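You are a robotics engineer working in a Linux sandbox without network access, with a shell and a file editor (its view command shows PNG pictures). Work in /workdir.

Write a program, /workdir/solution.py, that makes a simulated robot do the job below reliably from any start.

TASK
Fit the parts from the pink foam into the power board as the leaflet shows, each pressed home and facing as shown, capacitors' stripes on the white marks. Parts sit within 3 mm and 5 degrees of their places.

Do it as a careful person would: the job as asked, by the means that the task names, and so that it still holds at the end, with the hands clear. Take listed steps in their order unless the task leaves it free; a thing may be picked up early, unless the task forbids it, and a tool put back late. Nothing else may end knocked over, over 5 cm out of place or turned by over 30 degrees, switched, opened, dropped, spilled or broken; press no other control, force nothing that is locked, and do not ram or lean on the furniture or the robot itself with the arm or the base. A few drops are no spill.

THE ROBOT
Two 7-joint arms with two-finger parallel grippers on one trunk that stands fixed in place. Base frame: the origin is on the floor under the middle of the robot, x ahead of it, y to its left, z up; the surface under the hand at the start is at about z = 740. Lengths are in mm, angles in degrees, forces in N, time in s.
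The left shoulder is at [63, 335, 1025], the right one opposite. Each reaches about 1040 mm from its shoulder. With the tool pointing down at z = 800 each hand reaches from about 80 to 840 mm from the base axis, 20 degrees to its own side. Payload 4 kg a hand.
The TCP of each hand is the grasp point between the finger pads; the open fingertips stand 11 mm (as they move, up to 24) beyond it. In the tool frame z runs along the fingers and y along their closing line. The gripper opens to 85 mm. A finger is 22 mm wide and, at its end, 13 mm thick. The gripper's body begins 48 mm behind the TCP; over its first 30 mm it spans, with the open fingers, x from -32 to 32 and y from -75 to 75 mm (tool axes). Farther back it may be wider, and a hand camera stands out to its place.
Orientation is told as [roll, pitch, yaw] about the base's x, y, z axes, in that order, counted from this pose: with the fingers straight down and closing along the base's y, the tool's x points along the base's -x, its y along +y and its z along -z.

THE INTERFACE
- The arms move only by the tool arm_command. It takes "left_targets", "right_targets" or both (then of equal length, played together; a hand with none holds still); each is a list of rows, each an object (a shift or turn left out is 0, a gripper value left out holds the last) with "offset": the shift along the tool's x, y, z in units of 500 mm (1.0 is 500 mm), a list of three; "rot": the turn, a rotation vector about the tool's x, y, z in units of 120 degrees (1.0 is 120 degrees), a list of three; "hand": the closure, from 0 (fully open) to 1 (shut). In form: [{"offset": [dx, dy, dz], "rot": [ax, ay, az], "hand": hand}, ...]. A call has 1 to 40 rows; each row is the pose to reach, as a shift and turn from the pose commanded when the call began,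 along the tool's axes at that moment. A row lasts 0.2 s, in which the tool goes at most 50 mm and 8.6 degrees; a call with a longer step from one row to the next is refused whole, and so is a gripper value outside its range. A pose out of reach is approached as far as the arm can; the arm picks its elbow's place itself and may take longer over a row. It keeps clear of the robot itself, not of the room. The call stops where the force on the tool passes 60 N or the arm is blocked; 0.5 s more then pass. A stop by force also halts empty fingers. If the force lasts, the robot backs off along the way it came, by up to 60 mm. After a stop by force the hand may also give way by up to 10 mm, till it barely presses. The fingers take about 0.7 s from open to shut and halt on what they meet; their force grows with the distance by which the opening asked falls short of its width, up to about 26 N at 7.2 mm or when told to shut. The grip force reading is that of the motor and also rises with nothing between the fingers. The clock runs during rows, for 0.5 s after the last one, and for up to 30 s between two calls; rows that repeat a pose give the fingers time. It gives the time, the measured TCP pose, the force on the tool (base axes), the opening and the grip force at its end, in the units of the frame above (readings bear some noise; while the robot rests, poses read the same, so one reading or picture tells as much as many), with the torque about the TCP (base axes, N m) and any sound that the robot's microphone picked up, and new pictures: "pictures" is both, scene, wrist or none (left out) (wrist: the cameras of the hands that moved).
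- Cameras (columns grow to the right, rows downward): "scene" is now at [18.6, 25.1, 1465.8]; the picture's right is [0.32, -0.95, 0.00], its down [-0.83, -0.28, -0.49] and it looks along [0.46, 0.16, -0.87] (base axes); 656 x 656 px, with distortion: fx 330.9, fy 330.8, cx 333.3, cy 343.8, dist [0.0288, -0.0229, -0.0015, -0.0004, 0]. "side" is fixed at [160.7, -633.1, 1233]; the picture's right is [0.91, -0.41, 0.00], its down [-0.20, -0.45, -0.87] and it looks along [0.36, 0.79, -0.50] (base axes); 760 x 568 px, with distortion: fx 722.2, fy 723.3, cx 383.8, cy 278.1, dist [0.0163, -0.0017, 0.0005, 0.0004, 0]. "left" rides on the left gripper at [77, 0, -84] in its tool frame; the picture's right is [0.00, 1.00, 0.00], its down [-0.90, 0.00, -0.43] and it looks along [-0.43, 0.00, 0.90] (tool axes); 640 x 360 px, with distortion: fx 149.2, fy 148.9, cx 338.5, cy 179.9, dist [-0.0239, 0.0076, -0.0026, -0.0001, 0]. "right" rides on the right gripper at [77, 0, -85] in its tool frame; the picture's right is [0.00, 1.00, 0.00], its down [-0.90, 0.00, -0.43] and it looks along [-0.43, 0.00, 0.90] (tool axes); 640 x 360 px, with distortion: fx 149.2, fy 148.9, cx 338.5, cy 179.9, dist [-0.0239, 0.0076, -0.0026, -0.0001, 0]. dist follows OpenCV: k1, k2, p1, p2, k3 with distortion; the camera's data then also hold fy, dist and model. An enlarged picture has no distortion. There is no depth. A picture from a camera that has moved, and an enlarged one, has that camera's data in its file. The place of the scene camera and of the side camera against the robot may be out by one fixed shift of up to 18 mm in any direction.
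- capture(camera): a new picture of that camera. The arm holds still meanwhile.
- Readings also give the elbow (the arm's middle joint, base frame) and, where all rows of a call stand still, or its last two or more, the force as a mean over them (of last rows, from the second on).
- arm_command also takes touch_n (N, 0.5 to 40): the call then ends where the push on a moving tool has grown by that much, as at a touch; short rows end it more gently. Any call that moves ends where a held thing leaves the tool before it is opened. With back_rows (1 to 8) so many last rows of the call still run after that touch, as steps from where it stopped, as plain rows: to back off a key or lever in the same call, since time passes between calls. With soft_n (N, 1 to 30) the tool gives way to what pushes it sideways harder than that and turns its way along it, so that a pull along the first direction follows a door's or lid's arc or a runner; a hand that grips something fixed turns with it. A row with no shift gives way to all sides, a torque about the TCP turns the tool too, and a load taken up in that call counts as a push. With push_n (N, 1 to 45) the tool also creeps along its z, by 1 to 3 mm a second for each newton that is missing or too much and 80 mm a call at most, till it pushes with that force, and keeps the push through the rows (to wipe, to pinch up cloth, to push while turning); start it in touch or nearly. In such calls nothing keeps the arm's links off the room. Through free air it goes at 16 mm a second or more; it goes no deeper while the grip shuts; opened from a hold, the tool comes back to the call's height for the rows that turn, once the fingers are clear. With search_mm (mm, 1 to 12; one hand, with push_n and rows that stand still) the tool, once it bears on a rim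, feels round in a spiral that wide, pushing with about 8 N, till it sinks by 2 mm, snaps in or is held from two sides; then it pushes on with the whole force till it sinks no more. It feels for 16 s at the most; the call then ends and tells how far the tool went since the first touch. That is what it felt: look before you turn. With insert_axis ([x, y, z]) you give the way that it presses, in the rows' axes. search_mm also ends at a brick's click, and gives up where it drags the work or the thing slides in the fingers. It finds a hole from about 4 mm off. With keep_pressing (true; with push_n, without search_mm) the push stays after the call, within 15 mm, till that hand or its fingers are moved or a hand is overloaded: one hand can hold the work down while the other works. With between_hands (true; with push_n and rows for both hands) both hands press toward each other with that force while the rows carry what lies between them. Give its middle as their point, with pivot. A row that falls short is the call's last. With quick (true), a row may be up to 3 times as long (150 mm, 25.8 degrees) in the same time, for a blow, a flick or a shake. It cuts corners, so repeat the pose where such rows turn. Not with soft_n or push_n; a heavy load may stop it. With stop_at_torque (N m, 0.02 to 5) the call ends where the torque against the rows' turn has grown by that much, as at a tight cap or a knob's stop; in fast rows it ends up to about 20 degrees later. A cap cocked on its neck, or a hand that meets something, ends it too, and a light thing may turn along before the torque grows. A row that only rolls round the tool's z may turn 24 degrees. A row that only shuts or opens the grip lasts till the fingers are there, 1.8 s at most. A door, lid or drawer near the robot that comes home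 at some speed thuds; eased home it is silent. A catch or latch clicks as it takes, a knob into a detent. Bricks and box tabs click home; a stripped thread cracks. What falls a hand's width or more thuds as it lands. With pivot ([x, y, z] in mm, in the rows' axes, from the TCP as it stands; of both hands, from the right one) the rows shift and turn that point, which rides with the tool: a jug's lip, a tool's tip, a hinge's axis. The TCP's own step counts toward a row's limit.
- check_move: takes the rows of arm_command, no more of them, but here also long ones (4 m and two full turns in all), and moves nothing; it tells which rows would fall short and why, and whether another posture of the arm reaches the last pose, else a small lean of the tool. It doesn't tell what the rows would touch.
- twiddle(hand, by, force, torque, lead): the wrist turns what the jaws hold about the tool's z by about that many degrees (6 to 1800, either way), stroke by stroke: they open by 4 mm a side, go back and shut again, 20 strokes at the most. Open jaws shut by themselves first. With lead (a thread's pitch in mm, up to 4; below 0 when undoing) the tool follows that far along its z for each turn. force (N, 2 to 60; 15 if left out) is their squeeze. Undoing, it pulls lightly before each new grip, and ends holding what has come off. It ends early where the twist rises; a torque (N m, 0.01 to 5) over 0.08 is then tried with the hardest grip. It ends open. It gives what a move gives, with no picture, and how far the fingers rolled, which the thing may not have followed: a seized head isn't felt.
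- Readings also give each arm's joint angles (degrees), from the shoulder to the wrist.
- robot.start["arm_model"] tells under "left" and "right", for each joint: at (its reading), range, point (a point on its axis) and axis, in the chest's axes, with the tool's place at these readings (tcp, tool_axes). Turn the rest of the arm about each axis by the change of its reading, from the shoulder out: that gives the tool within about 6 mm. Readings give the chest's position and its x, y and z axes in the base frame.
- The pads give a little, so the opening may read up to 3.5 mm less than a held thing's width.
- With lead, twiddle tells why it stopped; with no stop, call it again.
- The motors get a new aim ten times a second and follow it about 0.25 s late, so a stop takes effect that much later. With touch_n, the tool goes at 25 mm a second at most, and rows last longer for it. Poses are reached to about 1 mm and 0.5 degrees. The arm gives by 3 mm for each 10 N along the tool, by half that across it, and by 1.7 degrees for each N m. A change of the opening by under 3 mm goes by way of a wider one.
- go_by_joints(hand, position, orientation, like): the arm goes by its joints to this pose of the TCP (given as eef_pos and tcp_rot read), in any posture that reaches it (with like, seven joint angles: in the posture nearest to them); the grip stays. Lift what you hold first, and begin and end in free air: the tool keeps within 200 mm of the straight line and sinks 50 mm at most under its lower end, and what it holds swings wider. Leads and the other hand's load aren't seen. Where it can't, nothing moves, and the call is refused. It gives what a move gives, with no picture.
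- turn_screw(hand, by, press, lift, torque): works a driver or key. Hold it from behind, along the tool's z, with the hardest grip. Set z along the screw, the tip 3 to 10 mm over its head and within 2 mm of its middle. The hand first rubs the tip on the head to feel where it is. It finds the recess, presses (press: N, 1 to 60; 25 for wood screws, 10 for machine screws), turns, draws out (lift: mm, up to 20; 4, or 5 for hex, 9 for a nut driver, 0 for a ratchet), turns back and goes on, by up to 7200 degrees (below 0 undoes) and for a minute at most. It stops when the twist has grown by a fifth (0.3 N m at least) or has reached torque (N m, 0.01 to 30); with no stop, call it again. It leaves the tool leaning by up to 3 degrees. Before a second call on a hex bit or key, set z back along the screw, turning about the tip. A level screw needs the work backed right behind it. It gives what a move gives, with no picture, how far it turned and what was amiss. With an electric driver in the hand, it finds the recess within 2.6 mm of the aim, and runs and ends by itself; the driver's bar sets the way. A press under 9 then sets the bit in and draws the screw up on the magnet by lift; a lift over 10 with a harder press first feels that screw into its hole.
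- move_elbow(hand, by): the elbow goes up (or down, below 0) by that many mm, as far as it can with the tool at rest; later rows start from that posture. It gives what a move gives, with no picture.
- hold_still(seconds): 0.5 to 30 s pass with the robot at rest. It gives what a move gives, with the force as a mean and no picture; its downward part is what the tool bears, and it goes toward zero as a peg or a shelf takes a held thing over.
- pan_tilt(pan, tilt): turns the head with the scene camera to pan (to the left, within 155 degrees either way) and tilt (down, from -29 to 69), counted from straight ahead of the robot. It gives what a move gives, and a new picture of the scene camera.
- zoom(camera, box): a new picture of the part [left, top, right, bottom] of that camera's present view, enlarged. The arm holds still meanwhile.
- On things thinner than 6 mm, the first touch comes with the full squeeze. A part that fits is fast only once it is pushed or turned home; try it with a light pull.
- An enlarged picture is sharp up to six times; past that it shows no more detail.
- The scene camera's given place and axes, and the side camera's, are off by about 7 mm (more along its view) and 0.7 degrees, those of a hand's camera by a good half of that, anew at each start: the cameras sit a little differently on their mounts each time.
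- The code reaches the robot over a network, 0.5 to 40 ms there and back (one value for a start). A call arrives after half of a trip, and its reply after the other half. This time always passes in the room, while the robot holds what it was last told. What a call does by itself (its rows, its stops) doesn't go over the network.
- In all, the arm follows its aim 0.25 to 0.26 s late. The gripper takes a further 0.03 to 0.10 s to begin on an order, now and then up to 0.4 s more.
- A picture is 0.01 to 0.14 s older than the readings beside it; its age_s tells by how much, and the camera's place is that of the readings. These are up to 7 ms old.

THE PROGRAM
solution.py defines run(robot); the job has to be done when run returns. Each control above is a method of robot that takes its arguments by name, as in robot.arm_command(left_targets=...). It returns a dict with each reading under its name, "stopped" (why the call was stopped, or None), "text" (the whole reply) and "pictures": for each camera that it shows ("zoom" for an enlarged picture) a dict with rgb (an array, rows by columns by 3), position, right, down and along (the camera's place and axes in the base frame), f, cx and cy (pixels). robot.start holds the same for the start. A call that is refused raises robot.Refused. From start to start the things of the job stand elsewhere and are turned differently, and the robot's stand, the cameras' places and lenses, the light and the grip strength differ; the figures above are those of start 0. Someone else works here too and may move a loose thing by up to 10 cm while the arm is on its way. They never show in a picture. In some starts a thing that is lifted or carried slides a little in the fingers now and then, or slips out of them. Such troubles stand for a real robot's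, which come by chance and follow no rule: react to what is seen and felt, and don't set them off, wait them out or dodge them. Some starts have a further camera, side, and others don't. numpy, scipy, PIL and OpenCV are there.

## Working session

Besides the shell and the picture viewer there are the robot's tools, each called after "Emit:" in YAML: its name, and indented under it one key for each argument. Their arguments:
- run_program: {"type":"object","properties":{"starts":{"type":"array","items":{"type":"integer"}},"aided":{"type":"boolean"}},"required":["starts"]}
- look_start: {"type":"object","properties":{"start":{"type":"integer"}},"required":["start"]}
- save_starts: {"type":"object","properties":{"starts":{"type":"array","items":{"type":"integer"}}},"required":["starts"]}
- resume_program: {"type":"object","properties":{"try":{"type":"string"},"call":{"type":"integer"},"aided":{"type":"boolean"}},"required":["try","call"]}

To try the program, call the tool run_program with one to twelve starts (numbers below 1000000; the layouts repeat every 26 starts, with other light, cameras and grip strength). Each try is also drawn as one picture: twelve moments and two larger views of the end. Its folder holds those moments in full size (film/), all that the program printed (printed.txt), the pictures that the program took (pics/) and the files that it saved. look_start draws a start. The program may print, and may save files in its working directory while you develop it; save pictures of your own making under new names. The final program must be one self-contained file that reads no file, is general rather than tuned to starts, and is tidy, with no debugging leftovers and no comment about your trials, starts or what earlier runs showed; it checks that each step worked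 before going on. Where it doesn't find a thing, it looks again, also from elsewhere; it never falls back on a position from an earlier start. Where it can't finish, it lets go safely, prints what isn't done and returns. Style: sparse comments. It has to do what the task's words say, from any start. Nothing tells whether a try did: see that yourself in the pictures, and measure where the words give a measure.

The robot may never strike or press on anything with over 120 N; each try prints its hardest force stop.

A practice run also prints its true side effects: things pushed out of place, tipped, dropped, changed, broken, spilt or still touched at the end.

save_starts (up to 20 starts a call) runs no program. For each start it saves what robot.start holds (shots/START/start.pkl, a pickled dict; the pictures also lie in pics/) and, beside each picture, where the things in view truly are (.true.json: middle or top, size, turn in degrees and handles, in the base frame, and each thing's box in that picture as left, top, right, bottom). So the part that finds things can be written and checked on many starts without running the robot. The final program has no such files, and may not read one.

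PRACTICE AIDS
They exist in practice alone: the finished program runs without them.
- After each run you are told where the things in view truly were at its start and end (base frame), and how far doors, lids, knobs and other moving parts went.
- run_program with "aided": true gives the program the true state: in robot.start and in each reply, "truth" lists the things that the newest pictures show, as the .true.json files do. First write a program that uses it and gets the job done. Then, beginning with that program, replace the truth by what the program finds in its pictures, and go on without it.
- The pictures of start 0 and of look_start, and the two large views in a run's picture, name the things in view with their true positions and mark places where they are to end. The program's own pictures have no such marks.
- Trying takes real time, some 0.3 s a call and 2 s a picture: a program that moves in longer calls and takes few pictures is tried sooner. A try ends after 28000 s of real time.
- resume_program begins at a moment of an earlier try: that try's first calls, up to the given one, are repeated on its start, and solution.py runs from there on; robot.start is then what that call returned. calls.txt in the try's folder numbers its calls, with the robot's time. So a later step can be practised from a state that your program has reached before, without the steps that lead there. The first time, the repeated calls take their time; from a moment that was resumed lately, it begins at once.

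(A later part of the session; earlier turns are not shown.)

```bash
cd /workdir; cat src/f_job.py
```

```text
# ---------------------------------------------------------------- the job

SURVEY = {'right': [(40, -250), (-140, -250), (-140, -20), (40, -20)], 'left': [(-140, 200), (40, 200)]}
CALIBRATION = [(0, 0, 230, 0), (0, -25, 190, 90), (60, 22, 220, -50), (120, 0, 230, 0), (180, 20, 220, -50),
               (90, -25, 190, 90)]
INSPECTION = [(60, 75, 75), (60, -75, 75), (0, 0, 70)]


class Job(Body):
    def __init__(self, robot):
        super().__init__(robot)
        self.doubted = set()

    # Finding things

    def find_foam(self, picture):
        for pan, tilt in ((0, 60), (25, 55), (-25, 55), (0, 40), (0, 68)):
            foam = picture and find_face([View(picture, Lens())], pinkish, self.bench.table + FOAM_RISE)
            if foam:
                return foam
            for arm in self.arms:
                self.park(arm)
            picture = self.robot.pan_tilt(pan=pan, tilt=tilt)['pictures']['scene']
        raise Trouble('the pink foam was not found')

    def vantage(self, arm, eye, yaw=0, pitch=0):
        """Brings a camera to a place, or as near as the arm gets."""
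        pose = upright(np.zeros(3), yaw, pitch)
        inward, skyline = unit((arm.chain.shoulder - eye) * [1, 1, 0]), self.bench.skyline()
        for pull, more in itertools.product(range(0, 300, 30), (0, 15, -15)):
            goal = Pose(R=turn(Z, more) @ pose.R)
            goal.p = eye + pull * inward - goal.R @ arm.mount.p
            if self.bench.headroom(goal(self.outline(arm)), skyline) > 0:
                rows, _ = self.path(arm, goal)
                if rows:
                    self.play(arm, rows, 85)
                    return True
        return False

    def circle(self, arm, centre, stands):
        self.park(self.other(arm))
        views = [self.look(arm, centre, 2.6) for yaw, pitch, height, back in stands
                 if self.vantage(arm, centre + height * Z - back * turn(Z, arm.sign * yaw) @ X, arm.sign * yaw, pitch)]
        if not views:
            raise Trouble(f'the {arm.side} camera found no place to look from')
        return views

    def overview(self, shift):
        views = []
        for arm in (self.right, self.left):
            self.park(self.other(arm))
            for place in SURVEY[arm.side]:
                if self.vantage(arm, self.bench.foam.p + (*place, 300 - FOAM_RISE) + shift):
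                    views.append(self.look_wide(arm))
        return views

    def prepare(self, first):
        """Finds the foam and the board, calibrates the cameras on their holes and finds the parts."""
        bench = self.bench
        bench.foam, bench.foam_size = self.find_foam(first and self.robot.start['pictures']['scene'])
        views = self.overview(np.zeros(3) if first else RANDOM.uniform((-60, -60, 0), (40, 150, 40)))
        board = find_face(views, orange, bench.table + BOARD_RISE)
        if not board:
            raise Trouble('the board was not found')
        bench.set_board(board[0])
        close = {}
        for arm, face, ground in ((self.left, bench.board, printed_board), (self.right, bench.foam, pinkish)):
            close[arm] = self.circle(arm, face.p, CALIBRATION)
            face.p[2] = calibrate(close[arm] + [view for view in views if view.lens is arm.lens], face.p, ground)
        bench.table = (bench.foam.p[2] - FOAM_RISE + bench.board.p[2] - BOARD_RISE) / 2
        bench.place_board(close[self.left], 180)
        self.take_stock(views)

    def take_stock(self, views):
        bench = self.bench
        bench.foam, bench.foam_size = find_face(views, pinkish, bench.foam.p[2]) or (bench.foam, bench.foam_size)
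        bench.set_board(bench.board)
        survey = Survey(bench, views)
        survey.find_parts()
        survey.map_obstacles()

    def search_again(self):
        """Looks over the whole bench anew, from somewhat elsewhere."""
        bench, views = self.bench, self.overview(RANDOM.uniform((-40, -60, -50), (20, 60, 0)))
        seen, size = find_face(views, orange, bench.board.p[2]) or (bench.board, BOARD_SIZE)
        twist = wrap(2 * heading(bench.board.R.T @ seen.R[:, np.argmax(size)])) / 2
        moved = np.allclose(sorted(size), sorted(BOARD_SIZE), atol=12) and \
            (abs(twist) > 2 or np.linalg.norm(seen.p - bench.board.p) > 4)
        if moved:
            bench.board = Pose(seen.p, turn(Z, twist) @ bench.board.R)
        self.take_stock(views)
        if moved:
            bench.place_board(self.circle(self.left, bench.board.p, CALIBRATION[::2]), 6)

    def inspect(self, part, preferred):
        """Looks at a loose part from near by, and improves its pose and those of its neighbours."""
        spot, skyline, points = part.middle, self.bench.skyline(), hand_points(60)
        tries = itertools.product(self.arms, (0, 20, -20, 35), range(-180, 180, 30))
        for arm, tilt, yaw in sorted(tries, key=lambda t: abs(t[1]) + abs(t[2]) / 20 + 25 * (t[0] is not preferred)):
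            R = turn(unit(np.cross(spot - arm.chain.shoulder, Z)), tilt) @ turn(Z, yaw) @ levelled(arm.aim).R
            poses = [Pose(spot - R @ offset, R) for offset in INSPECTION]
            lacks = [max(-self.bench.headroom(pose(points), skyline), 0) for pose in poses]
            poses = [pose.moved(lack * Z) for pose, lack in zip(poses, lacks)]
            if max(lacks) < 45 and all(map(arm.reaches, poses)):
                rows, q = self.path(arm, poses[0], points=points)
                if rows and arm.route(poses[1:], poses[0], q)[0]:
                    break
        else:
            raise Trouble(f'the {part.kind.name} is out of reach')
        self.park(self.other(arm))
        views = []
        for pose in poses:
            self.travel(arm, pose, 60)
            views.append(self.look(arm, spot))
        self.raise_elbow(arm)
        self.recognise(part, views)

    def recognise(self, part, views):
        bench, kind = self.bench, part.kind
        for other in bench.loose:
            if other is not part and np.linalg.norm(other.middle - part.middle) < kind.radius + other.kind.radius + 25:
                sights = bench.sights(other.kind, views, other.middle, without=other)
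                if len(sights) > 1:
                    pose, score = refine(other.kind, sights, other.pose)
                    other.pose = pose if score > 0.15 else other.pose
        centre, best = part.middle, (0,)
        for spot in [centre] + [centre + turn(Z, a) @ (14 * X) for a in range(0, 360, 60)]:
            sights = bench.sights(kind, views, spot, without=part)
            if sights and best[0] < 0.25:
                guesses = [refine(kind, sights, pose) for pose in (part.pose, bench.search(kind, sights, spot))]
                pose, score, _ = settle(kind, sights, max(guesses, key=lambda guess: guess[1])[0])
                if score > best[0] and not any(Part(kind, pose).overlaps(o) for o in bench.parts if o is not part and o.kind is kind):
                    best = score, pose
        if best[0] < 0.15:
            bench.phantoms.append((kind, centre))
            bench.loose.remove(part)
            raise Lost(f'the {kind.name} is not where it was seen')
        part.score, part.pose = best

    # Planning

    def takers(self, index):
        """The arms that can seat a part in a slot, with how awkward that is."""
        spot = self.bench.slot(index).p
        return {arm: arm.strain(spot) + (arm is self.right) / 2 for arm in self.arms
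                if arm.reaches(upright(spot + 30 * Z, 0)) and arm.reaches(upright(spot + 90 * Z, 0))}

    def plan(self, part, index=None):
        """The best grasp that an arm can make, or None. Without a slot, the part is only to be moved."""
        takers = {} if index is None else self.takers(index)
        hands = {'fit': takers, 'give': {self.other(arm): cost for arm, cost in takers.items()},
                 'move': {arm: arm.strain(part.middle) / 10 for arm in self.arms}}
        options = [(cost + more, role, arm, R) for R in orientations(part) for role, cost in roles(part, R)
                   for arm, more in hands[role].items() if arm.reaches(Pose(part.middle, R).along(-HOVER * Z))]
        obstacles, relief, best = self.bench.obstacles(part), self.bench.relief(part), None
        for cost, role, arm, R in sorted(options, key=lambda option: option[0]):
            if best and cost >= best.cost:
                break
            poor, *place = place_fingers(part, R, role, obstacles)
            if place and self.bench.headroom(place[0](hand_points(place[2], np.s_[9:])), relief) > 8:
                cost += poor + 2.5 * sum(gap < 8 and twist < 20 for gap, twist in map(place[0].gap, part.failed))
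                grasp = Grasp(arm, role, part, *place, cost)
                if (not best or cost < best.cost) and self.feasible(grasp, index):
                    best = grasp
        return best

    def feasible(self, grasp, index):
        arm = grasp.arm
        rows, q = self.path(arm, grasp.hover, points=hand_points(max(grasp.opening, arm.width)))
        if rows and arm.route([grasp.pose, grasp.pose.moved((HOVER - 10) * Z)], grasp.hover, q)[0]:
            return grasp.role != 'fit' or bool(self.seat_poses(arm, index, grasp.hold, grasp.opening, grasp.hover, q))
        return False

    def seat_poses(self, arm, index, hold, opening, start=None, q=None):
        """The poses of a hand that seat its part, the nearest first."""
        bench, found = self.bench, []
        for spin in (0,) if SLOTS[index][0].faces else (0, 180):
            goal = bench.slot(index) @ Pose(R=turn(Z, spin)) @ hold.inv()
            rows, end = self.path(arm, goal.moved(HOVER * Z), start, q)
            if rows and arm.route([goal], rows[-1], end)[0] and \
                    bench.headroom(goal(hand_points(opening, step=4)), bench.relief()) > 0:
                found.append((len(rows) + max(abs(end[6]) - 150, 0) * 3, goal))
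        return [goal for _, goal in sorted(found, key=lambda item: item[0])]

    def first_reached(self, arm, options, points=None):
        """Of some poses with their costs, the cheapest that an arm can come down to."""
        for _, goal in sorted(options, key=lambda option: option[0]):
            if arm.reaches(goal) and arm.reaches(goal.along(-HOVER * Z)):
                rows, q = self.path(arm, goal.moved(HOVER * Z), points=points)
                if rows and arm.route([goal], rows[-1], q)[0]:
                    return goal
        return None

    def stations(self):
        """Turns of the two hands' common frame over the foam, with the place where they meet."""
        for lean, shift in itertools.product((15, 0, 30, -15), (-15, -70, 40)):
            yield turn(Y, lean), self.bench.foam.p + shift * X

    def clearance(self, centre, clouds):
        """How far a meeting of the hands must be raised."""
        return max(-self.bench.headroom(np.vstack(clouds), self.bench.skyline()), self.bench.table + 70 - centre[2]) + 5

    # Handling

    def pick(self, grasp):
        arm, part, bench = grasp.arm, grasp.part, self.bench
        self.park(self.other(arm))
        self.travel(arm, grasp.hover, grasp.opening)
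        sights = bench.sights(part.kind, [self.look(arm, part.middle)], part.middle, without=part)
        if not sights or refine(part.kind, sights, part.pose, (0.7, 0.7, 0.7, 2, 2, 2), bands=(1.4, 0.8))[1] < 0.3 * part.score:
            part.failed.append(grasp.pose)
            raise Trouble(f'the {part.kind.name} has moved')
        goal = grasp.pose
        part.failed.append(goal)
        depth = fingertip(grasp.width) - grasp.hold(part.kind.skin)[:, 2].min()
        self.line(arm, goal.along(-(depth + 5) * Z))
        self.trim(arm, goal.along(-(depth + 5) * Z), 0.7)
        if self.creep(arm, goal) > 2.5:
            raise Trouble(f'a finger met something beside the {part.kind.name}')
        if arm.aim is arm.pose:
            self.line(arm, arm.aim.along(-0.7 * Z))
        else:
            self.trim(arm, goal, 0.7)
        hold = arm.pose.inv() @ part.pose
        self.grip(arm, 0)
        if abs(arm.width - grasp.width + 0.5) > 2.5:
            self.grip(arm, grasp.opening)
            raise Trouble(f'the fingers did not close on the {part.kind.name} as planned')
        bench.loose.remove(part)
        arm.load, arm.hold = part, seated(part.kind, hold, arm.width)
        self.line(arm, arm.aim.moved(10 * Z), step=5)
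        self.line(arm, arm.aim.moved((HOVER - 20) * Z))

    def put_down(self, arm):
        """Lays the load on the foam."""
        bench, part, hold = self.bench, arm.load, arm.hold
        self.park(self.other(arm))
        spot, down = bench.free_spot([a.chain.shoulder for a in self.arms]), resting(part.kind, hold)
        level = np.degrees(np.arctan2(down[0], down[2]))
        points, relief, options = self.outline(arm), bench.relief(), []
        for pitch, yaw in itertools.product(np.linspace(0, np.clip(level, -45, 45), 5), range(-180, 180, 30)):
            R = turn(Z, yaw) @ levelled(arm.aim).R @ turn(Y, -pitch)
            goal = Pose(spot - R @ hold(part.kind.middle), R)
            goal = goal.moved(-bench.headroom(goal(points), relief) * Z)
            drop = goal(hold(part.kind.skin))[:, 2].min() - spot[2]
            options.append((drop + abs(pitch - level) / 4 + abs(yaw) / 90, goal))
        goal = self.first_reached(arm, options)
        if goal is None:
            raise Trouble(f'there is no place to put the {part.kind.name} down')
        self.travel(arm, goal.moved(HOVER * Z))
        self.line(arm, goal.moved(8 * Z))
        self.creep(arm, goal.moved(-4 * Z), 3)
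        self.line(arm, arm.aim.moved(0.6 * Z))
        part.pose, part.failed, arm.load = arm.pose @ hold, [], None
        bench.loose.append(part)
        self.line(arm, arm.aim, arm.width + 4)
        self.grip(arm, arm.width + 10)
        self.line(arm, arm.aim.along(-HOVER * Z))

    def shove(self, part):
        """Pushes a part that no grasp can take into the open."""
        options = [(15 * sum(gap < 8 for gap, _ in map(start.gap, part.failed)) - merit, start)
                   for merit, start in shoves(self.bench, part)]
        for arm in sorted(self.arms, key=lambda arm: arm.strain(part.middle)):
            start = self.first_reached(arm, options, hand_points(arm.width))
            if start:
                break
        else:
            raise Trouble(f'the {part.kind.name} can be neither gripped nor pushed')
        part.failed.append(start)
        self.park(self.other(arm))
        self.travel(arm, start.moved(HOVER * Z), 0)
        self.trim(arm, start.moved(HOVER * Z), 0.7)
        if self.creep(arm, start) < 3:
            short = self.creep(arm, start.along(STROKE * Y), 8)
            part.pose = part.pose.moved(max(STROKE - short - 4, 0) * start.R[:, 1])
            self.line(arm, arm.aim.along(-3 * Y))
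        self.line(arm, arm.aim.moved(HOVER * Z))

    def measure(self, arm, turns_over):
        """Fits the pose of the load in the hand, from both hands' cameras."""
        kind, pose = arm.load.kind, arm.pose @ arm.hold
        centre = pose(kind.middle)
        sights = [Sight(self.look(eye, centre, 5), kind, centre) for eye in self.arms]
        axes = np.c_[np.cross(arm.pose.R[:, 1], pose.R[:, 2]), arm.pose.R[:, 1], pose.R[:, 2]]
        doubt = dict(spread=(2.5, 0.5, 2.5, 1, 6, 10 if kind.rolls else 1), axes=axes, least_shown=0.4)
        pose, score, _ = settle(kind, sights, pose, turns_over, **doubt)
        if score < 0.1:
            raise Trouble(f'the {kind.name} was not recognised in the hand')
        arm.hold = arm.pose.inv() @ pose

    def meeting(self, giver, index):
        """Poses of both hands for a hand-over, and the side of the taker's camera."""
        taker, kind, hold = self.other(giver), giver.load.kind, giver.hold
        apart = angle(hold.R[:, 2], -Z)
        for (lean, centre), share in itertools.product(self.stations(), (0.5, 0.35, 0.65)):
            R = lean @ turn(X, taker.sign * share * apart) @ upright(centre, taker.sign * 90).R
            give = Pose(centre - R @ hold(kind.middle), R)
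            for side in (1, -1):
                take, width = taking(kind, give @ hold, give.R[:, 1], side)
                rise = self.clearance(centre, [give(self.outline(giver)), take(hand_points(width + 10))]) * Z
                ready = take.moved(rise).along(-HOVER * Z)
                rows, q = self.path(taker, ready, points=hand_points(60), beside=give.moved(rise))
                if rows and taker.chain.room(q) > 12 and self.can_stand(giver, give.moved(rise)) and \
                        self.seat_poses(taker, index, take.inv() @ give @ hold, width + 6, ready, q):
                    return give.moved(rise), ready, side
        raise Trouble(f'there is no way to hand the {kind.name} over')

    def can_stand(self, arm, pose, beside=None):
        rows, q = self.path(arm, pose, beside=beside)
        return bool(rows) and arm.chain.room(q) > 12

    def hand_over(self, giver, index):
        taker, part = self.other(giver), giver.load
        give, ready, side = self.meeting(giver, index)
        self.travel(giver, give)
        self.travel(taker, ready, 60)
        self.measure(giver, False)
        pose = giver.pose @ giver.hold
        take, width = taking(part.kind, pose, giver.pose.R[:, 1], side)
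        pads = pose.inv()(giver.pose([(x, 0, fingertip(giver.width)) for x in (-PAD, PAD)]))
        free = part.kind.height - pads[:, 2].max()
        if free < 5 or angle(pose.R[:, 2], -giver.pose.R[:, 2]) < 70:
            raise Trouble(f'the {part.kind.name} sits badly in the hand')
        take = take.along(min(free - lip(part.kind) + 0.3, 0) * Z)
        near = take.along(-(lip(part.kind) + 3) * Z)
        self.line(taker, near, width + 10)
        self.trim(taker, near, 0.7)
        if self.creep(taker, take) > 2:
            raise Trouble(f'the taking hand met something beside the {part.kind.name}')
        self.trim(taker, take, 0.5)
        self.grip(taker, 0)
        if abs(taker.width - width + 0.5) > 2.5:
            self.grip(taker, width + 10)
            raise Trouble(f'the taking hand did not close on the {part.kind.name} as planned')
        taker.load, taker.hold, giver.load = part, seated(part.kind, taker.pose.inv() @ pose, taker.width), None
        self.grip(giver, giver.width + 14)
        self.line(giver, giver.aim.along(-HOVER * Z))
        self.grip(giver, 60)

    def present(self, arm):
        """Shows a hand's load to the other hand's camera."""
        other, kind, hold = self.other(arm), arm.load.kind, arm.hold
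        self.park(other)
        for (lean, centre), yaw in itertools.product(self.stations(), (180, 0)):
            R = lean @ turn(X, -45 * arm.sign) @ upright(centre, yaw).R
            show = Pose(centre - R @ hold(kind.middle), R)
            R = lean @ turn(X, 45 * arm.sign) @ upright(centre, 90 * arm.sign).R
            watch = Pose(centre, R).along((8, 0, -45 - kind.radius))
            rise = self.clearance(centre, [show(self.outline(arm)), watch(hand_points(60))]) * Z
            if self.can_stand(arm, show.moved(rise)) and self.can_stand(other, watch.moved(rise), show.moved(rise)):
                self.travel(arm, show.moved(rise))
                return self.travel(other, watch.moved(rise), 60)
        raise Trouble(f'there is no way to show the {kind.name} to the other hand')

    def check_holes(self, index, view):
        """Shifts the board to where its empty holes are seen. Tells whether they were."""
        bench, spot = self.bench, self.bench.slot(index).p
        holes = bench.board(bench.empty_holes())
        dots = view.on_level(find_dots(view, spot, printed_board), spot[2])
        shift, count = best_shift(holes[np.linalg.norm(holes - spot, axis=1) < 60, :2], dots[:, :2], 3, 0.8)
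        if count >= 2:
            bench.set_board(bench.board.moved((*shift, 0)))
        return count >= 2

    def insert(self, arm, index):
        """Sets the load's pins in their holes and pushes. Tells whether the part went in."""
        bench, kind = self.bench, arm.load.kind
        self.line(arm, arm.aim.along(-25 * Z))
        if arm is self.right:
            self.park(self.left)
        goals = self.seat_poses(arm, index, arm.hold, arm.width + 6)
        if not goals:
            raise Trouble(f'there is no way to seat the {kind.name}')
        seat = bench.board.inv() @ goals[0]
        aside = goals[0].moved((HOVER + 5) * Z - (25 + kind.radius / 2) * levelled(goals[0]).R[:, 0])
        self.travel(arm, aside if self.path(arm, aside)[0] else goals[0].moved(HOVER * Z))
        if not self.check_holes(index, self.look(arm, bench.slot(index).p, 3)) and index not in self.doubted:
            self.doubted.add(index)
            raise Lost(f'the holes for the {kind.name} are not where they were seen')
        goal = bench.board @ seat
        self.travel(arm, goal.moved(HOVER * Z))
        self.line(arm, goal.moved((PIN + 12) * Z))
        if self.creep(arm, goal.moved((PIN + 2.5) * Z)) < 1.5:
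            self.trim(arm, goal.moved((PIN + 2.5) * Z), 0.3)
            reply = self.play(arm, [arm.aim] * 3, push_n=15, search_mm=3, insert_axis=(-arm.aim.R[2]).tolist())
            miss = arm.pose.p - goal.p
            if np.linalg.norm(miss[:2]) < 3.5 and miss[2] < (4 if 'snap' in reply['text'] else 1.5):
                return True
        self.line(arm, arm.aim.moved(HOVER * Z), step=10)
        return False

    def press(self, arm, index):
        """Lets go of the part, presses it home and checks how it stands."""
        bench, part = self.bench, arm.load
        kind, slot, arm.load = part.kind, bench.slot(index), None
        part.pose, bench.fitted[index] = slot, part
        self.grip(arm, arm.width + 6)
        self.line(arm, arm.aim.along(-22 * Z))
        top = Pose(slot((0, 0, kind.height + fingertip(0))), levelled(arm.aim).R)
        self.line(arm, top.moved(9 * Z), 0)
        self.grip(arm, 0)
        self.creep(arm, top.moved(-6 * Z), 12)
        proud = arm.pose.p[2] - top.p[2]
        self.line(arm, top.moved(HOVER * Z), 60)
        sights = bench.sights(kind, [self.look(arm, part.middle, 5)], part.middle, without=part)
        pose, score, margin = settle(kind, sights, slot, False, spread=(1, 1, 1, 1, 1, 3), axes=slot.R)
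        if abs(proud) > 2 or score < 0.1 or differ(kind, pose, slot) > 90 and margin > 0.02:
            part.pose = pose
            bench.loose.append(bench.fitted.pop(index))
            raise Trouble(f'the {kind.name} does not sit as it should')

    # The order of the work

    def choose(self, index):
        """The part to handle next for a slot: one that is in the way there, else one that belongs there."""
        bench, kind = self.bench, SLOTS[index][0]
        room = bench.slot(index)(kind.skin[::5])
        parts = [part for part in bench.loose if part.hull.distance(room).min() < 14] or \
            [part for part in bench.loose if part.kind is kind]
        if not parts:
            bench.phantoms = bench.phantoms[1:]
            raise Lost(f'no {kind.name} was found')
        return min(parts, key=lambda part: 0.3 * len(part.failed) - part.score)

    def fetch(self, index):
        """One try at bringing a part, held by its top, before both cameras. Gives the arm that holds it, if any."""
        part, takers = self.choose(index), self.takers(index)
        if not takers:
            raise Lost('the board is out of reach')
        taker = min(takers, key=takers.get)
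        self.inspect(part, taker if part.pose.R[2, 2] > 0.8 else self.other(taker))
        grasp = self.plan(part, index if part.kind is SLOTS[index][0] else None) or self.make_room(part)
        if grasp is None:
            return self.shove(part)
        self.pick(grasp)
        if grasp.role == 'move':
            return self.put_down(grasp.arm)
        if grasp.role == 'give':
            self.hand_over(grasp.arm, index)
            return self.other(grasp.arm)
        self.present(grasp.arm)
        return grasp.arm

    def make_room(self, part):
        """A grasp that takes a neighbour of the part away, or None."""
        gap = lambda other: part.hull.distance(other.pose(other.kind.skin[::5])).min()
        for other in sorted((other for other in self.bench.loose if other is not part and gap(other) < 16), key=gap):
            if len(other.failed) < 2 and self.plan(other):
                self.inspect(other, self.right)
                return self.plan(other)
        return None

    def fit(self, index):
        arm = self.fetch(index)
        for _ in range(3) if arm else ():
            self.measure(arm, False)
            if self.insert(arm, index):
                return self.press(arm, index)
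            self.present(arm)
        if arm:
            raise Trouble(f'the {SLOTS[index][0].name} did not go into its holes')

    def let_go(self):
        """Backs the hands off, and lays down what they hold."""
        skyline, together = self.bench.skyline(), np.linalg.norm(self.left.aim.p - self.right.aim.p) < 130
        for arm in sorted(self.arms, key=lambda arm: arm.load is not None):
            if not arm.load:
                self.grip(arm, max(arm.opening, arm.width + 6))
            if together or self.bench.headroom(arm.aim(self.outline(arm)), skyline) < 0:
                self.line(arm, arm.aim.along(-HOVER * Z), touch_n=25)
        for arm in self.arms:
            if arm.load:
                self.put_down(arm)

    def finish_step(self, indices):
        """Fits the parts of one step of the leaflet, and clears up after each trouble."""
        troubles, troubled, lost = 0, False, False
        for _ in range(20 + 5 * len(indices)):
            left = [index for index in indices if index not in self.bench.fitted]
            if not left:
                return
            try:
                if troubled:
                    self.let_go()
                if lost:
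                    self.search_again()
                troubled = lost = False
                self.fit(left[troubles // 4 % len(left)])
            except (Trouble, self.robot.Refused) as trouble:
                print('trying again:', trouble)
                troubles, troubled = troubles + 1, True
                lost = lost or isinstance(trouble, Lost) or troubles % 3 == 0
        raise Trouble('a step of the leaflet could not be finished')

    def work(self):
        for attempt in range(4):
            try:
                self.prepare(attempt == 0)
                break
            except (Trouble, self.robot.Refused) as trouble:
                print('looking again:', trouble)
        else:
            raise Trouble('the things of the job were not found')
        numbers = itertools.count()
        for step in STEPS:
            self.finish_step([next(numbers) for _ in step])

    def stand_back(self):
        for action in (self.let_go, lambda: self.park(self.left), lambda: self.park(self.right)):
            try:
                action()
            except (Trouble, self.robot.Refused) as trouble:
                print('while standing back:', trouble)


def run(robot):
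    job = Job(robot)
    try:
        job.work()
    except Trouble as trouble:
        print('stopped:', trouble)
    finally:
        job.stand_back()
    missing = [kind.name for index, (kind, _) in enumerate(SLOTS) if index not in job.bench.fitted]
    print('not fitted: ' + ', '.join(missing) if missing else 'all parts are fitted')
```

```bash
cd /workdir; cat src/e_grasp.py src/c_world.py
```

```text
# ---------------------------------------------------------------- grasps

PAD, HOVER, STROKE = 11, 45, 26


def lip(kind):
    """How much of a part's top the giving hand leaves to the taking one."""
    return np.clip(0.4 * kind.height, 5.5, 9) + 1.5


def contact(points, tip):
    """How pads that end at z = tip meet points in the tool's frame: the middle, the width and how poor it is."""
    under = points[(np.abs(points[:, 0]) < PAD - 1) & (points[:, 2] < tip - 1)]
    if len(under) < 12:
        return 0, 0, np.inf
    ends = under[:, 1].min(), under[:, 1].max()
    patches = [under[np.abs(under[:, 1] - y) < 0.5][:, ::2] for y in ends]
    first, last = np.max([p.min(0) for p in patches], 0), np.min([p.max(0) for p in patches], 0)
    bite, length, centre = tip - first[1], last[0] - first[0], points[:, 0].mean()
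    lever = max(first[0] - centre, centre - last[0], 0)
    poor = max(9 - bite, 0) / 5 + max(10 - length, 0) / 8 + lever / 10
    return np.mean(ends), np.ptp(ends), poor if bite > 3 and (last > first - 0.8).all() else np.inf


def seated(kind, hold, opening):
    """The pose that a part takes in the tool's frame when the pads squeeze it."""
    axes = np.vstack([hold.R.T, -hold.R.T])
    across = axes[axes[:, 1].argmax()]
    if kind.rolls and abs(hold.R[1, 2]) < 0.7:
        across = Y - hold.R[1, 2] * hold.R[:, 2]
    hold = hold.turned(align(across, Y), hold(kind.middle))
    return hold.moved(-contact(hold(kind.skin), fingertip(opening))[0] * Y)


def resting(kind, hold):
    """The side on which a held part can lie with the least lean of the tool, as a direction in the tool's frame."""
    top = hold.R[:, 2]
    sides = [sign * axis for axis in hold.R.T[:2] for sign in (1, -1)]
    if kind.rolls:
        sides = [Z - top[2] * top] if abs(top[2]) < 0.99 else [X, -X]
    if len(kind.pins) > 2:
        sides.append(-top)
    return unit(max(sides, key=lambda side: unit(side)[2] - 2 * abs(unit(side)[1]) - 0.01 * side[0]))


class Grasp:
    """A way to take a part. Its role is to 'fit' it, to 'give' it to the other hand or to 'move' it."""

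    def __init__(self, arm, role, part, pose, width, opening, cost):
        self.arm, self.role, self.part, self.hold = arm, role, part, pose.inv() @ part.pose
        self.width, self.opening, self.cost = width, opening, cost

    @property
    def pose(self):
        return self.part.pose @ self.hold.inv()

    @property
    def hover(self):
        return self.pose.along(-HOVER * Z)


def orientations(part):
    """The turns of the tool in which the pads meet a part squarely, from above."""
    x, y, top = part.pose.R.T
    closings = [x, y]
    if part.kind.rolls:
        level = unit(np.cross(top, Z)) if abs(top[2]) < 0.99 else x
        closings = [turn(top, a) @ level for a in (range(0, 180, 20) if abs(top[2]) > 0.8 else (0,))]
    for closing, start in [(closing, top) for closing in closings] + [(top, x)]:
        if abs(closing[2]) < 0.65:
            for pitch, side in itertools.product(range(0, 360, 15), (1, -1)):
                along = turn(closing, pitch) @ start
                if angle(along, -Z) < 50:
                    yield np.c_[np.cross(side * closing, along), side * closing, along]


def roles(part, R):
    """What a grasp with this turn of the tool is good for, and at what cost."""
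    hold = Pose(R=R.T @ part.pose.R)
    top, lean = hold.R[:, 2], angle(R[:, 2], -Z) / 25
    off_top, endwise = angle(top, -Z), abs(top[1]) > 0.9
    if not endwise and off_top < 31:
        yield 'fit', lean + off_top / 30
    if not endwise and off_top > 89 and top[0] < 0.01:
        yield 'give', lean + (off_top - 90) / 60
    yield 'move', 3 + lean + 2 * endwise + max(angle(resting(part.kind, hold), Z) - 45, 0) / 8


def place_fingers(part, R, role, obstacles):
    """The best place of the pads for a turn of the tool: its cost, pose, width and opening."""
    kind, frame = part.kind, Pose(part.middle, R)
    endwise = abs(R[:, 1] @ part.pose.R[:, 2]) > 0.9
    own = frame.inv()(part.pose(kind.skin[endwise | (kind.skin[:, 2] > 0)]))
    deepest = own[:, 2].min() + (min(14, kind.height - 6) if role == 'fit' else 22)
    span = own[own[:, 2] < deepest + 2, 1]
    frame, own = frame.along((span.max() + span.min()) / 2 * Y), own - (span.max() + span.min()) / 2 * Y
    others = frame.inv()(obstacles)
    others = others[(np.abs(others[:, :2]) < 139).all(1)]
    depths = np.full((280, 280), 1e3)
    np.minimum.at(depths, tuple((others[:, :2] + 140.5).astype(int).T), others[:, 2])

    slides = np.arange(int(own[:, 0].min()) - 6, own[:, 0].max() + 7, 1).astype(int)
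    tips = np.full(len(slides), min(deepest, own[:, 2].max() + 3))
    if role == 'give':
        top = R.T @ part.pose.R[:, 2]
        spare = kind.height - lip(kind) - kind.middle[2] - top[0] * slides - PAD * abs(top[0])
        tips = np.minimum(tips, spare / max(top[2], 1e-3))

    best = (np.inf,)
    for play, doubt in ((5, 0), (3, 0.7), (1.5, 2)):
        if best[0] <= doubt:
            break
        width, limits = np.ptp(span), tips
        for index, (xs, ys, zs) in enumerate(hand_boxes(width + 2 * play, width)[:11]):
            side, below = (play / 2, 1.5) if index < 4 else (play + 1, 4)
            left, right = (np.array([xs, ys]) + [-side, side] + 140.5).astype(int).T
            profile = depths[:, left[1]:right[1] + 1].min(1)
            lows = np.array([profile[left[0] + slide:right[0] + slide + 1].min() for slide in slides])
            limits = np.minimum(limits, lows - zs[1] - below + fingertip(width))
        for slide, tip in zip(slides, limits):
            _, held, poor = contact(own - slide * X, tip)
            cost = doubt + poor + abs(slide) / 50
            if cost < best[0] and held > width - (1 if endwise else 7):
                best = cost, frame.along((slide, 0, tip - fingertip(held))), held, width + 2 * play
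    return best


def shoves(bench, part):
    """Strokes of the shut fingertips that push a part into the open: their merits and first poses."""
    relief, own, points = bench.relief(part), part.pose(part.kind.skin), hand_points(0, step=3)
    free = bench.bare & (relief < own[:, 2].min() + 5)
    room = cv2.distanceTransform(free.astype(np.uint8), cv2.DIST_L2, 3) * bench.grid.step
    relief = cv2.dilate(relief, disc(1))
    for yaw, aside in itertools.product(range(0, 360, 15), range(-12, 13, 4)):
        frame = upright(part.middle, yaw).along(aside * X)
        local, way = frame.inv()(own), frame.R[:, 1]
        start = frame.along((local[:, 1].min() - 17) * Y)
        rise = 2 - min(bench.headroom(start(points) + gone * way, relief) for gone in np.linspace(0, STROKE, 6))
        bite = fingertip(0) - rise - local[np.abs(local[:, 0]) < PAD - 2, 2].min(initial=np.inf)
        gaps = [np.percentile(room[bench.grid.cells(own + gone * way)], 5) for gone in (8, 15, 22)]
        if bite > 4:
            outward = way @ unit(part.middle - bench.foam.p)
            yield np.minimum(gaps, 20).sum() + 3 * min(bite, 8) - abs(aside) - 3 * outward, start.moved(rise * Z)


def taking(kind, pose, across, side):
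    """The pose and width with which a hand takes a part by its top, with its x along a given line."""
    x = side * unit(across)
    z = unit(x * (x @ pose.R[:, 2]) - pose.R[:, 2])
    frame = Pose(pose(kind.middle * [1, 0, 0] + (kind.height - lip(kind) + 1.5) * Z), np.c_[x, np.cross(z, x), z])
    frame = frame.along(frame.inv()(pose(kind.middle)) * X)
    middle, width, _ = contact(frame.inv()(pose(kind.skin)), 0)
    return frame.along((0, middle, -fingertip(width))), width


# ---------------------------------------------------------------- the bench

TABLE, FOAM_RISE, BOARD_RISE, PLATE_RISE, TALLEST = 740, 13, 30, 8, 150
BOARD_SIZE, PLATE_SIZE = (250, 180), (274, 204)
LEAFLET_LEAN = 30
SLOTS = [(KINDS[key], np.array([x, y, 0.0])) for step in STEPS for key, x, y in step]


class Part:
    def __init__(self, kind, pose, score=1.0):
        self.kind, self.pose, self.score, self.failed = kind, pose, score, []

    @property
    def middle(self):
        return self.pose(self.kind.middle)

    @property
    def hull(self):
        return self.kind.hull.placed(self.pose)

    def overlaps(self, other):
        if np.linalg.norm(self.middle - other.middle) > self.kind.radius + other.kind.radius:
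            return False
        shares = [np.mean(a.hull.distance(b.pose(b.kind.skin[::7])) < -1) for a, b in ((self, other), (other, self))]
        return max(shares) > 0.12


def disc(radius):
    return cv2.getStructuringElement(cv2.MORPH_ELLIPSE, (2 * radius + 1,) * 2)


def find_face(views, ground, z):
    """Pose and size of the largest level face of a colour, or None."""
    grid = Grid((500, 0), 650, 2)
    votes, seen = (sum(view.flatten(mask(view.rgb).astype(np.float32), grid, z) for view in views)
                   for mask in (ground, lambda rgb: rgb[..., 0] >= 0))
    mask = cv2.morphologyEx((votes > 0.5 * seen + 1e-3).astype(np.uint8), cv2.MORPH_CLOSE, np.ones((3, 3)))
    outlines = cv2.findContours(cv2.morphologyEx(mask, cv2.MORPH_OPEN, np.ones((5, 5))), cv2.RETR_EXTERNAL,
                                cv2.CHAIN_APPROX_SIMPLE)[0]
    outline = max(outlines, key=cv2.contourArea, default=None)
    if outline is None or cv2.contourArea(outline) * grid.step ** 2 < 25000:
        return None
    (column, row), size, yaw = cv2.minAreaRect(outline)
    return Pose((*grid.at(row, column), z), turn(Z, yaw)), (np.array(size) + 1) * grid.step


def register(moving, fixed):
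    """The level pose that lays one set of points best on another."""
    a, b = (points[:, 0] + 1j * points[:, 1] for points in (moving, fixed))
    spin = np.vdot(a - a.mean(), b - b.mean())
    R = turn(Z, np.degrees(np.angle(spin)))
    return Pose(fixed.mean(0) - R @ moving.mean(0), R)


class Bench:
    """Where everything is."""

    def __init__(self):
        self.table, self.grid = TABLE, Grid((480, 0), (420, 720), 2)
        self.tall = np.zeros(self.grid.shape, np.float32)
        self.floor, self.bare = self.tall + TABLE, self.tall == 0
        self.foam = self.foam_size = self.board = None
        self.loose, self.fitted, self.phantoms = [], {}, []

    def set_board(self, board):
        self.board = board
        self.fixtures = [block(*self.foam_size + 6, (-FOAM_RISE, 0), 'ground').placed(self.foam),
                         block(*BOARD_SIZE, (-3, 0), 'ground').placed(board),
                         block(*PLATE_SIZE, (-BOARD_RISE, PLATE_RISE - BOARD_RISE), 'ground').placed(board)]
        self.faces = [block(*self.foam_size, (-0.1, 0)).placed(self.foam), self.fixtures[1]]
        self.floor = np.full(self.grid.shape, self.table, np.float32)
        for solid in self.fixtures[::-1]:
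            corners = ((solid.corners[:, :2] - self.grid.low) / self.grid.step * 16).astype(np.int32)
            cv2.fillConvexPoly(self.floor, cv2.convexHull(corners), solid.corners[:, 2].max(), shift=4)
        for index, part in self.fitted.items():
            part.pose = self.slot(index)

    @property
    def parts(self):
        return self.loose + list(self.fitted.values())

    def slot(self, index):
        return self.board.along(SLOTS[index][1])

    def empty_holes(self):
        return np.vstack([place + np.pad(kind.pins, ((0, 0), (0, 1)))
                          for index, (kind, place) in enumerate(SLOTS) if index not in self.fitted])

    def relief(self, without=None):
        """The height of everything but one part, for each cell."""
        heights = np.maximum(self.floor, self.table + self.tall)
        for part in self.parts:
            if part is not without:
                points = part.pose(part.kind.skin)
                np.maximum.at(heights, self.grid.cells(points), points[:, 2])
        return heights

    def skyline(self):
        """The height that a travelling hand keeps above."""
        return cv2.dilate(np.maximum(self.relief() + 8, self.table + 45), disc(5))

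    def headroom(self, points, heights):
        return (points[:, 2] - heights[self.grid.cells(points)]).min()

    def obstacles(self, part):
        """Points on all that is around a part."""
        heights, points = self.relief(part), self.grid.points()
        near = np.linalg.norm(points - part.middle * [1, 1, 0], axis=-1) < 130
        drops = heights - cv2.erode(heights, np.ones((3, 3)))
        walls = [points[near & (drops > 3)] + (heights - share * drops)[near & (drops > 3)][:, None] * Z
                 for share in (0.25, 0.5, 0.75)]
        return np.vstack([points[near] + heights[near][:, None] * Z] + walls)

    def free_spot(self, shoulders):
        """The place on the foam that has the most room and that both arms reach."""
        points = self.grid.points(self.foam.p[2])
        room = cv2.distanceTransform((self.relief() <= self.floor).astype(np.uint8), cv2.DIST_L2, 3) * self.grid.step
        edge = (self.foam_size / 2 - np.abs(self.foam.inv()(points)[..., :2])).min(-1)
        far = np.max([np.linalg.norm((points - shoulder)[..., :2], axis=-1) for shoulder in shoulders], 0)
        merit = np.minimum(room, 65) + np.minimum(edge, 55) - 0.3 * np.maximum(far, 600)
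        return points[np.unravel_index(np.where(edge > 30, merit, -1e6).argmax(), self.grid.shape)]

    def place_board(self, views, doubt):
        """Finds the board by the holes that are still empty. Its turn is known to within doubt."""
        empty = self.empty_holes()
        dots = np.vstack([view.on_level(find_dots(view, self.board.p, printed_board), self.board.p[2])
                          for view in views])
        distinct = dots[np.unique(np.rint(dots / 3), axis=0, return_index=True)[1]]
        tries = [(yaw, *best_shift(Pose(self.board.p, turn(Z, yaw))(empty)[:, :2], distinct[:, :2], 30, 2.5))
                 for yaw in heading(self.board.R[:, 0]) + np.arange(-doubt, doubt, 1.5)]
        yaw, shift, _ = max(tries, key=lambda result: result[2])
        pose = Pose(self.board.p + [*shift, 0], turn(Z, yaw))
        for tolerance in (2.5, 1.5, 1):
            gaps, nearest = cKDTree(pose(empty)).query(dots)
            good = gaps < tolerance
            if len(set(nearest[good])) < 0.6 * len(empty):
                raise Trouble('the holes of the board were not recognised')
            pose = register(empty[nearest[good]], dots[good])
        self.set_board(pose)

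    def sights(self, kind, views, spot, slack=6, without=None, most=4):
        views = sorted((view for view in views if view.shows(spot, 4)), key=lambda view: -view.scale(spot))
        near = [part.hull for part in self.parts if part is not without and np.linalg.norm(part.middle - spot) < 70]
        return [Sight(view, kind, spot, slack, near + self.fixtures[:2]) for view in views[:most]]

    def search(self, kind, sights, spot):
        return search(kind, sights, spot, lambda points: self.floor[self.grid.cells(points)])[0]

    def rests(self, part):
        """From 1 down: how well a part lies on the ground."""
        points = part.pose(part.kind.skin)
        gaps = points[:, 2] - self.floor[self.grid.cells(points)]
        sunk = -np.percentile(gaps[part.kind.skin[:, 2] > 0], 3)
        return 0.4 + 0.6 * np.exp(-(max(gaps.min() - 2, sunk - 2, 0) / 4) ** 2)


class Survey:
    """Finds the loose parts, and whatever else stands about, in views of the whole bench."""

    def __init__(self, bench, views):
        self.bench, self.views, self.grid = bench, views, bench.grid
        self.grounds = self.ground_pixels()
        self.background = surroundings(np.vstack([view.rgb[mask][::50] for view, mask in zip(views, self.grounds)]))

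    def ground_pixels(self):
        """For each view, the pixels that show the bare table, foam or board."""
        bench, angles = self.bench, np.linspace(0, 2 * np.pi, 200)
        ring = bench.foam(np.c_[np.cos(angles), np.sin(angles), -np.ones(200)] * [*bench.foam_size / 2 + 60, FOAM_RISE])
        samples = [view.rgb[tuple(view.project(ring[view.shows(ring)]).astype(int).T[::-1])] for view in self.views]
        usual, masks = np.log(np.median(np.vstack(samples), 0) + 8).astype(np.float32), []
        for view in self.views:
            red, green, blue = cv2.split(np.log(blur(view.rgb, 1) + np.float32(8)) - usual)
            table = (np.abs(red - green) < 0.13) & (np.abs(blue - green) < 0.13) & (green > -0.9)
            foam, board = (view.silhouette([face]) for face in bench.faces)
            ground = table | foam & pinkish(view.rgb) | board & orange(view.rgb)
            masks.append(ground & ~view.silhouette(view.covers, 12))
        return masks

    def carve(self, rises):
        """Bounds the height of unknown things: the way to any bit of ground that is seen is free."""
        known = self.bench.fixtures + [part.hull for part in self.bench.parts]
        masks = [cv2.erode((ground | view.silhouette(known, 5)).astype(np.uint8), disc(2))
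                 for view, ground in zip(self.views, self.grounds)]
        lowest = np.full(self.grid.shape, TALLEST, np.float32)
        for rise in rises[::-1]:
            for view, mask in zip(self.views, masks):
                lowest[view.flatten(mask, self.grid, self.bench.table + rise) > 0] = rise
        return lowest

    def map_obstacles(self):
        lowest = self.carve(range(0, TALLEST, 10))
        bare = cv2.morphologyEx((lowest == 0).astype(np.uint8), cv2.MORPH_OPEN, disc(3)) > 0
        ahead = np.indices(self.grid.shape)[1] - np.percentile(bare.argmax(1)[bare.any(1)], 30)
        tall = cv2.dilate(np.where((cv2.medianBlur(lowest, 5) > 30) & (ahead > 6), lowest, 0), disc(2))
        self.bench.tall, self.bench.bare = self.with_leaflet(tall), bare

    def with_leaflet(self, tall):
        """The leaflet leans back from the longest white line on the table behind the foam."""
        whites = [(view.rgb.min(-1) > np.maximum(0.72 * view.rgb.max(-1), 110)).astype(np.uint8) for view in self.views]
        white = sum(view.flatten(mask, self.grid, self.bench.table) for view, mask in zip(self.views, whites)) > 0
        cells = self.grid.points() - self.bench.foam.p
        white &= (cells[..., 0] > 0) & (cv2.dilate(tall, disc(4)) > 0)
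        edge, lines = cells[np.arange(len(white)), white.argmax(1)][white.any(1)], []
        for yaw in np.arange(-30, 30, 0.5):
            depths = edge @ turn(Z, yaw)[:, 0]
            near = np.abs(depths - depths[:, None]) < 3
            lines += [(row.sum(), yaw, row) for row in near[np.argsort(near.sum(1))[-1:]]]
        count, yaw, on_line = max(lines, key=lambda line: line[0], default=(0, 0, 0))
        if count * self.grid.step < 150:
            return tall
        foot, cells = edge[on_line] @ turn(Z, yaw), cells @ turn(Z, yaw)
        depth, span = cells[..., 0] - np.median(foot[:, 0]) + 3, np.percentile(foot[:, 1], [3, 97])
        ramp = np.clip(depth / np.tan(np.radians(LEAFLET_LEAN)), 0, 2 * TALLEST)
        return np.where((cells[..., 1] > span[0] - 15) & (cells[..., 1] < span[1] + 15) & (depth > -12), ramp, tall)

    def openness(self, lowest, kind):
        """For each cell, how likely a place it is for a part: ringed by ground, and with nothing over it."""
        reach = int(kind.radius / self.grid.step)
        ring = (disc(reach + 5) - np.pad(disc(reach), 5)).astype(np.float32)
        share = cv2.filter2D((lowest < 10).astype(np.float32), -1, ring / ring.sum())
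        off = self.grid.points() - self.bench.foam.p
        covered = (cv2.dilate(cv2.medianBlur(lowest, 3), disc(4)) == TALLEST) & ((off[..., 0] > 0) | (np.abs(off[..., 1]) > 260))
        on_board = cv2.dilate((self.bench.floor > self.bench.table + 20).astype(np.uint8), disc(6)) > 0
        return (0.3 + 0.7 * share) ** 2 * np.where(covered, 0.4, np.where(on_board, 0.6, 1))

    def unexplained(self, view):
        """The pixels that show no hand, no known part, no bare board and no dark rim of the foam or the board."""
        bench = self.bench
        rims = view.silhouette(bench.fixtures[::2], 2) & ~view.silhouette(bench.faces) & (view.rgb[..., 1] < 70)
        rims |= view.silhouette(bench.faces[1:], 3) & orange(view.rgb)
        return ~(rims | view.silhouette(view.covers + [part.hull for part in bench.parts], 3))

    def blots(self, kind, clear, openness):
        """The places where the views agree on a blot of a kind's colours and size, and their strengths."""
        grid, levels = Grid(self.bench.foam.p + 60 * Y, (330, 520), 3), self.bench.table + np.array([7, 16, 26, 38])
        table = [likeness(np.s_[:], paints, self.background).clip(0, 1) for paints in (kind.paints[:1], kind.paints)]
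        table, total = np.pad(np.array([*table, np.ones_like(table[0])], np.float32).T, ((0, 1), (0, 0))), 0
        for view, mask in zip(self.views, clear):
            image = cv2.resize(np.take(table, np.where(mask, view.bins, len(table) - 1)[::2, ::2], 0), view.size)
            total = total + np.array([view.flatten(image, grid, z) for z in levels])
        cells, wide, strengths = self.grid.cells(grid.points()), 0.3 * kind.radius / grid.step, []
        for share, z in zip(total[..., :2] / (total[..., 2:] + 0.3), levels):
            contrast = (blur(share, wide) - blur(share, 3 * wide)).clip(0)
            strengths.append(np.sqrt(contrast.prod(-1)) * openness[cells] * (z > self.bench.floor[cells] - 2))
        best, level = np.max(strengths, 0), np.argmax(strengths, 0)
        rows, columns = np.nonzero((best == cv2.dilate(best, disc(int(wide + 2)))) & (best > 0.02))
        order = np.argsort(-best[rows, columns])
        return zip(np.c_[grid.at(rows, columns), levels[level[rows, columns]]][order], best[rows, columns][order])

    def find_parts(self):
        """Fits models at the likeliest places, then at the places that these leave unexplained."""
        bench, tries, tried = self.bench, [], 2 * self.bench.phantoms
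        wanted = [kind for k, (kind, _) in enumerate(SLOTS) if k not in bench.fitted]
        for part in bench.loose:
            sights = bench.sights(part.kind, self.views, part.middle, without=part)
            if sights:
                pose, score = refine(part.kind, sights, part.pose, (1, 1, 1, 3, 3, 3), bands=(2.0, 1.4))
                tries += [part] if score > 0.15 else []
                part.score = score
        bench.loose = list(tries)
        for least in (0.15, 0.1, 0.1, 0.06, 0.03):
            lowest, clear = self.carve([3, 60, 90]), [self.unexplained(view) for view in self.views]
            for kind in dict.fromkeys(wanted):
                missing = wanted.count(kind) - sum(part.kind is kind for part in bench.loose)
                if not missing and (least < 0.1 or all(p.score > 0.3 for p in bench.loose if p.kind is kind)):
                    continue
                openness = self.openness(lowest, kind)
                spots = [spot for spot, strength in self.blots(kind, clear, openness)
                         if (missing or strength > 0.15) and
                         sum(other is kind and np.linalg.norm(spot - place) < 8 for other, place in tried) < 2]
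                for spot in spots[:missing + 1]:
                    tried.append((kind, spot))
                    sights = bench.sights(kind, self.views, spot, 10)
                    if sights:
                        part = Part(kind, *refine(kind, sights, bench.search(kind, sights, spot), bands=(2.0, 1.4)))
                        part.score *= openness[self.grid.cells(part.middle)] * bench.rests(part)
                        tries.append(part)
            bench.loose, left = [], list(wanted)
            for part in sorted(tries, key=lambda part: -part.score * part.kind.radius ** 0.5):
                if part.score > least and part.kind in left and not any(map(part.overlaps, bench.parts)):
                    left.remove(part.kind)
                    bench.loose.append(part)
```

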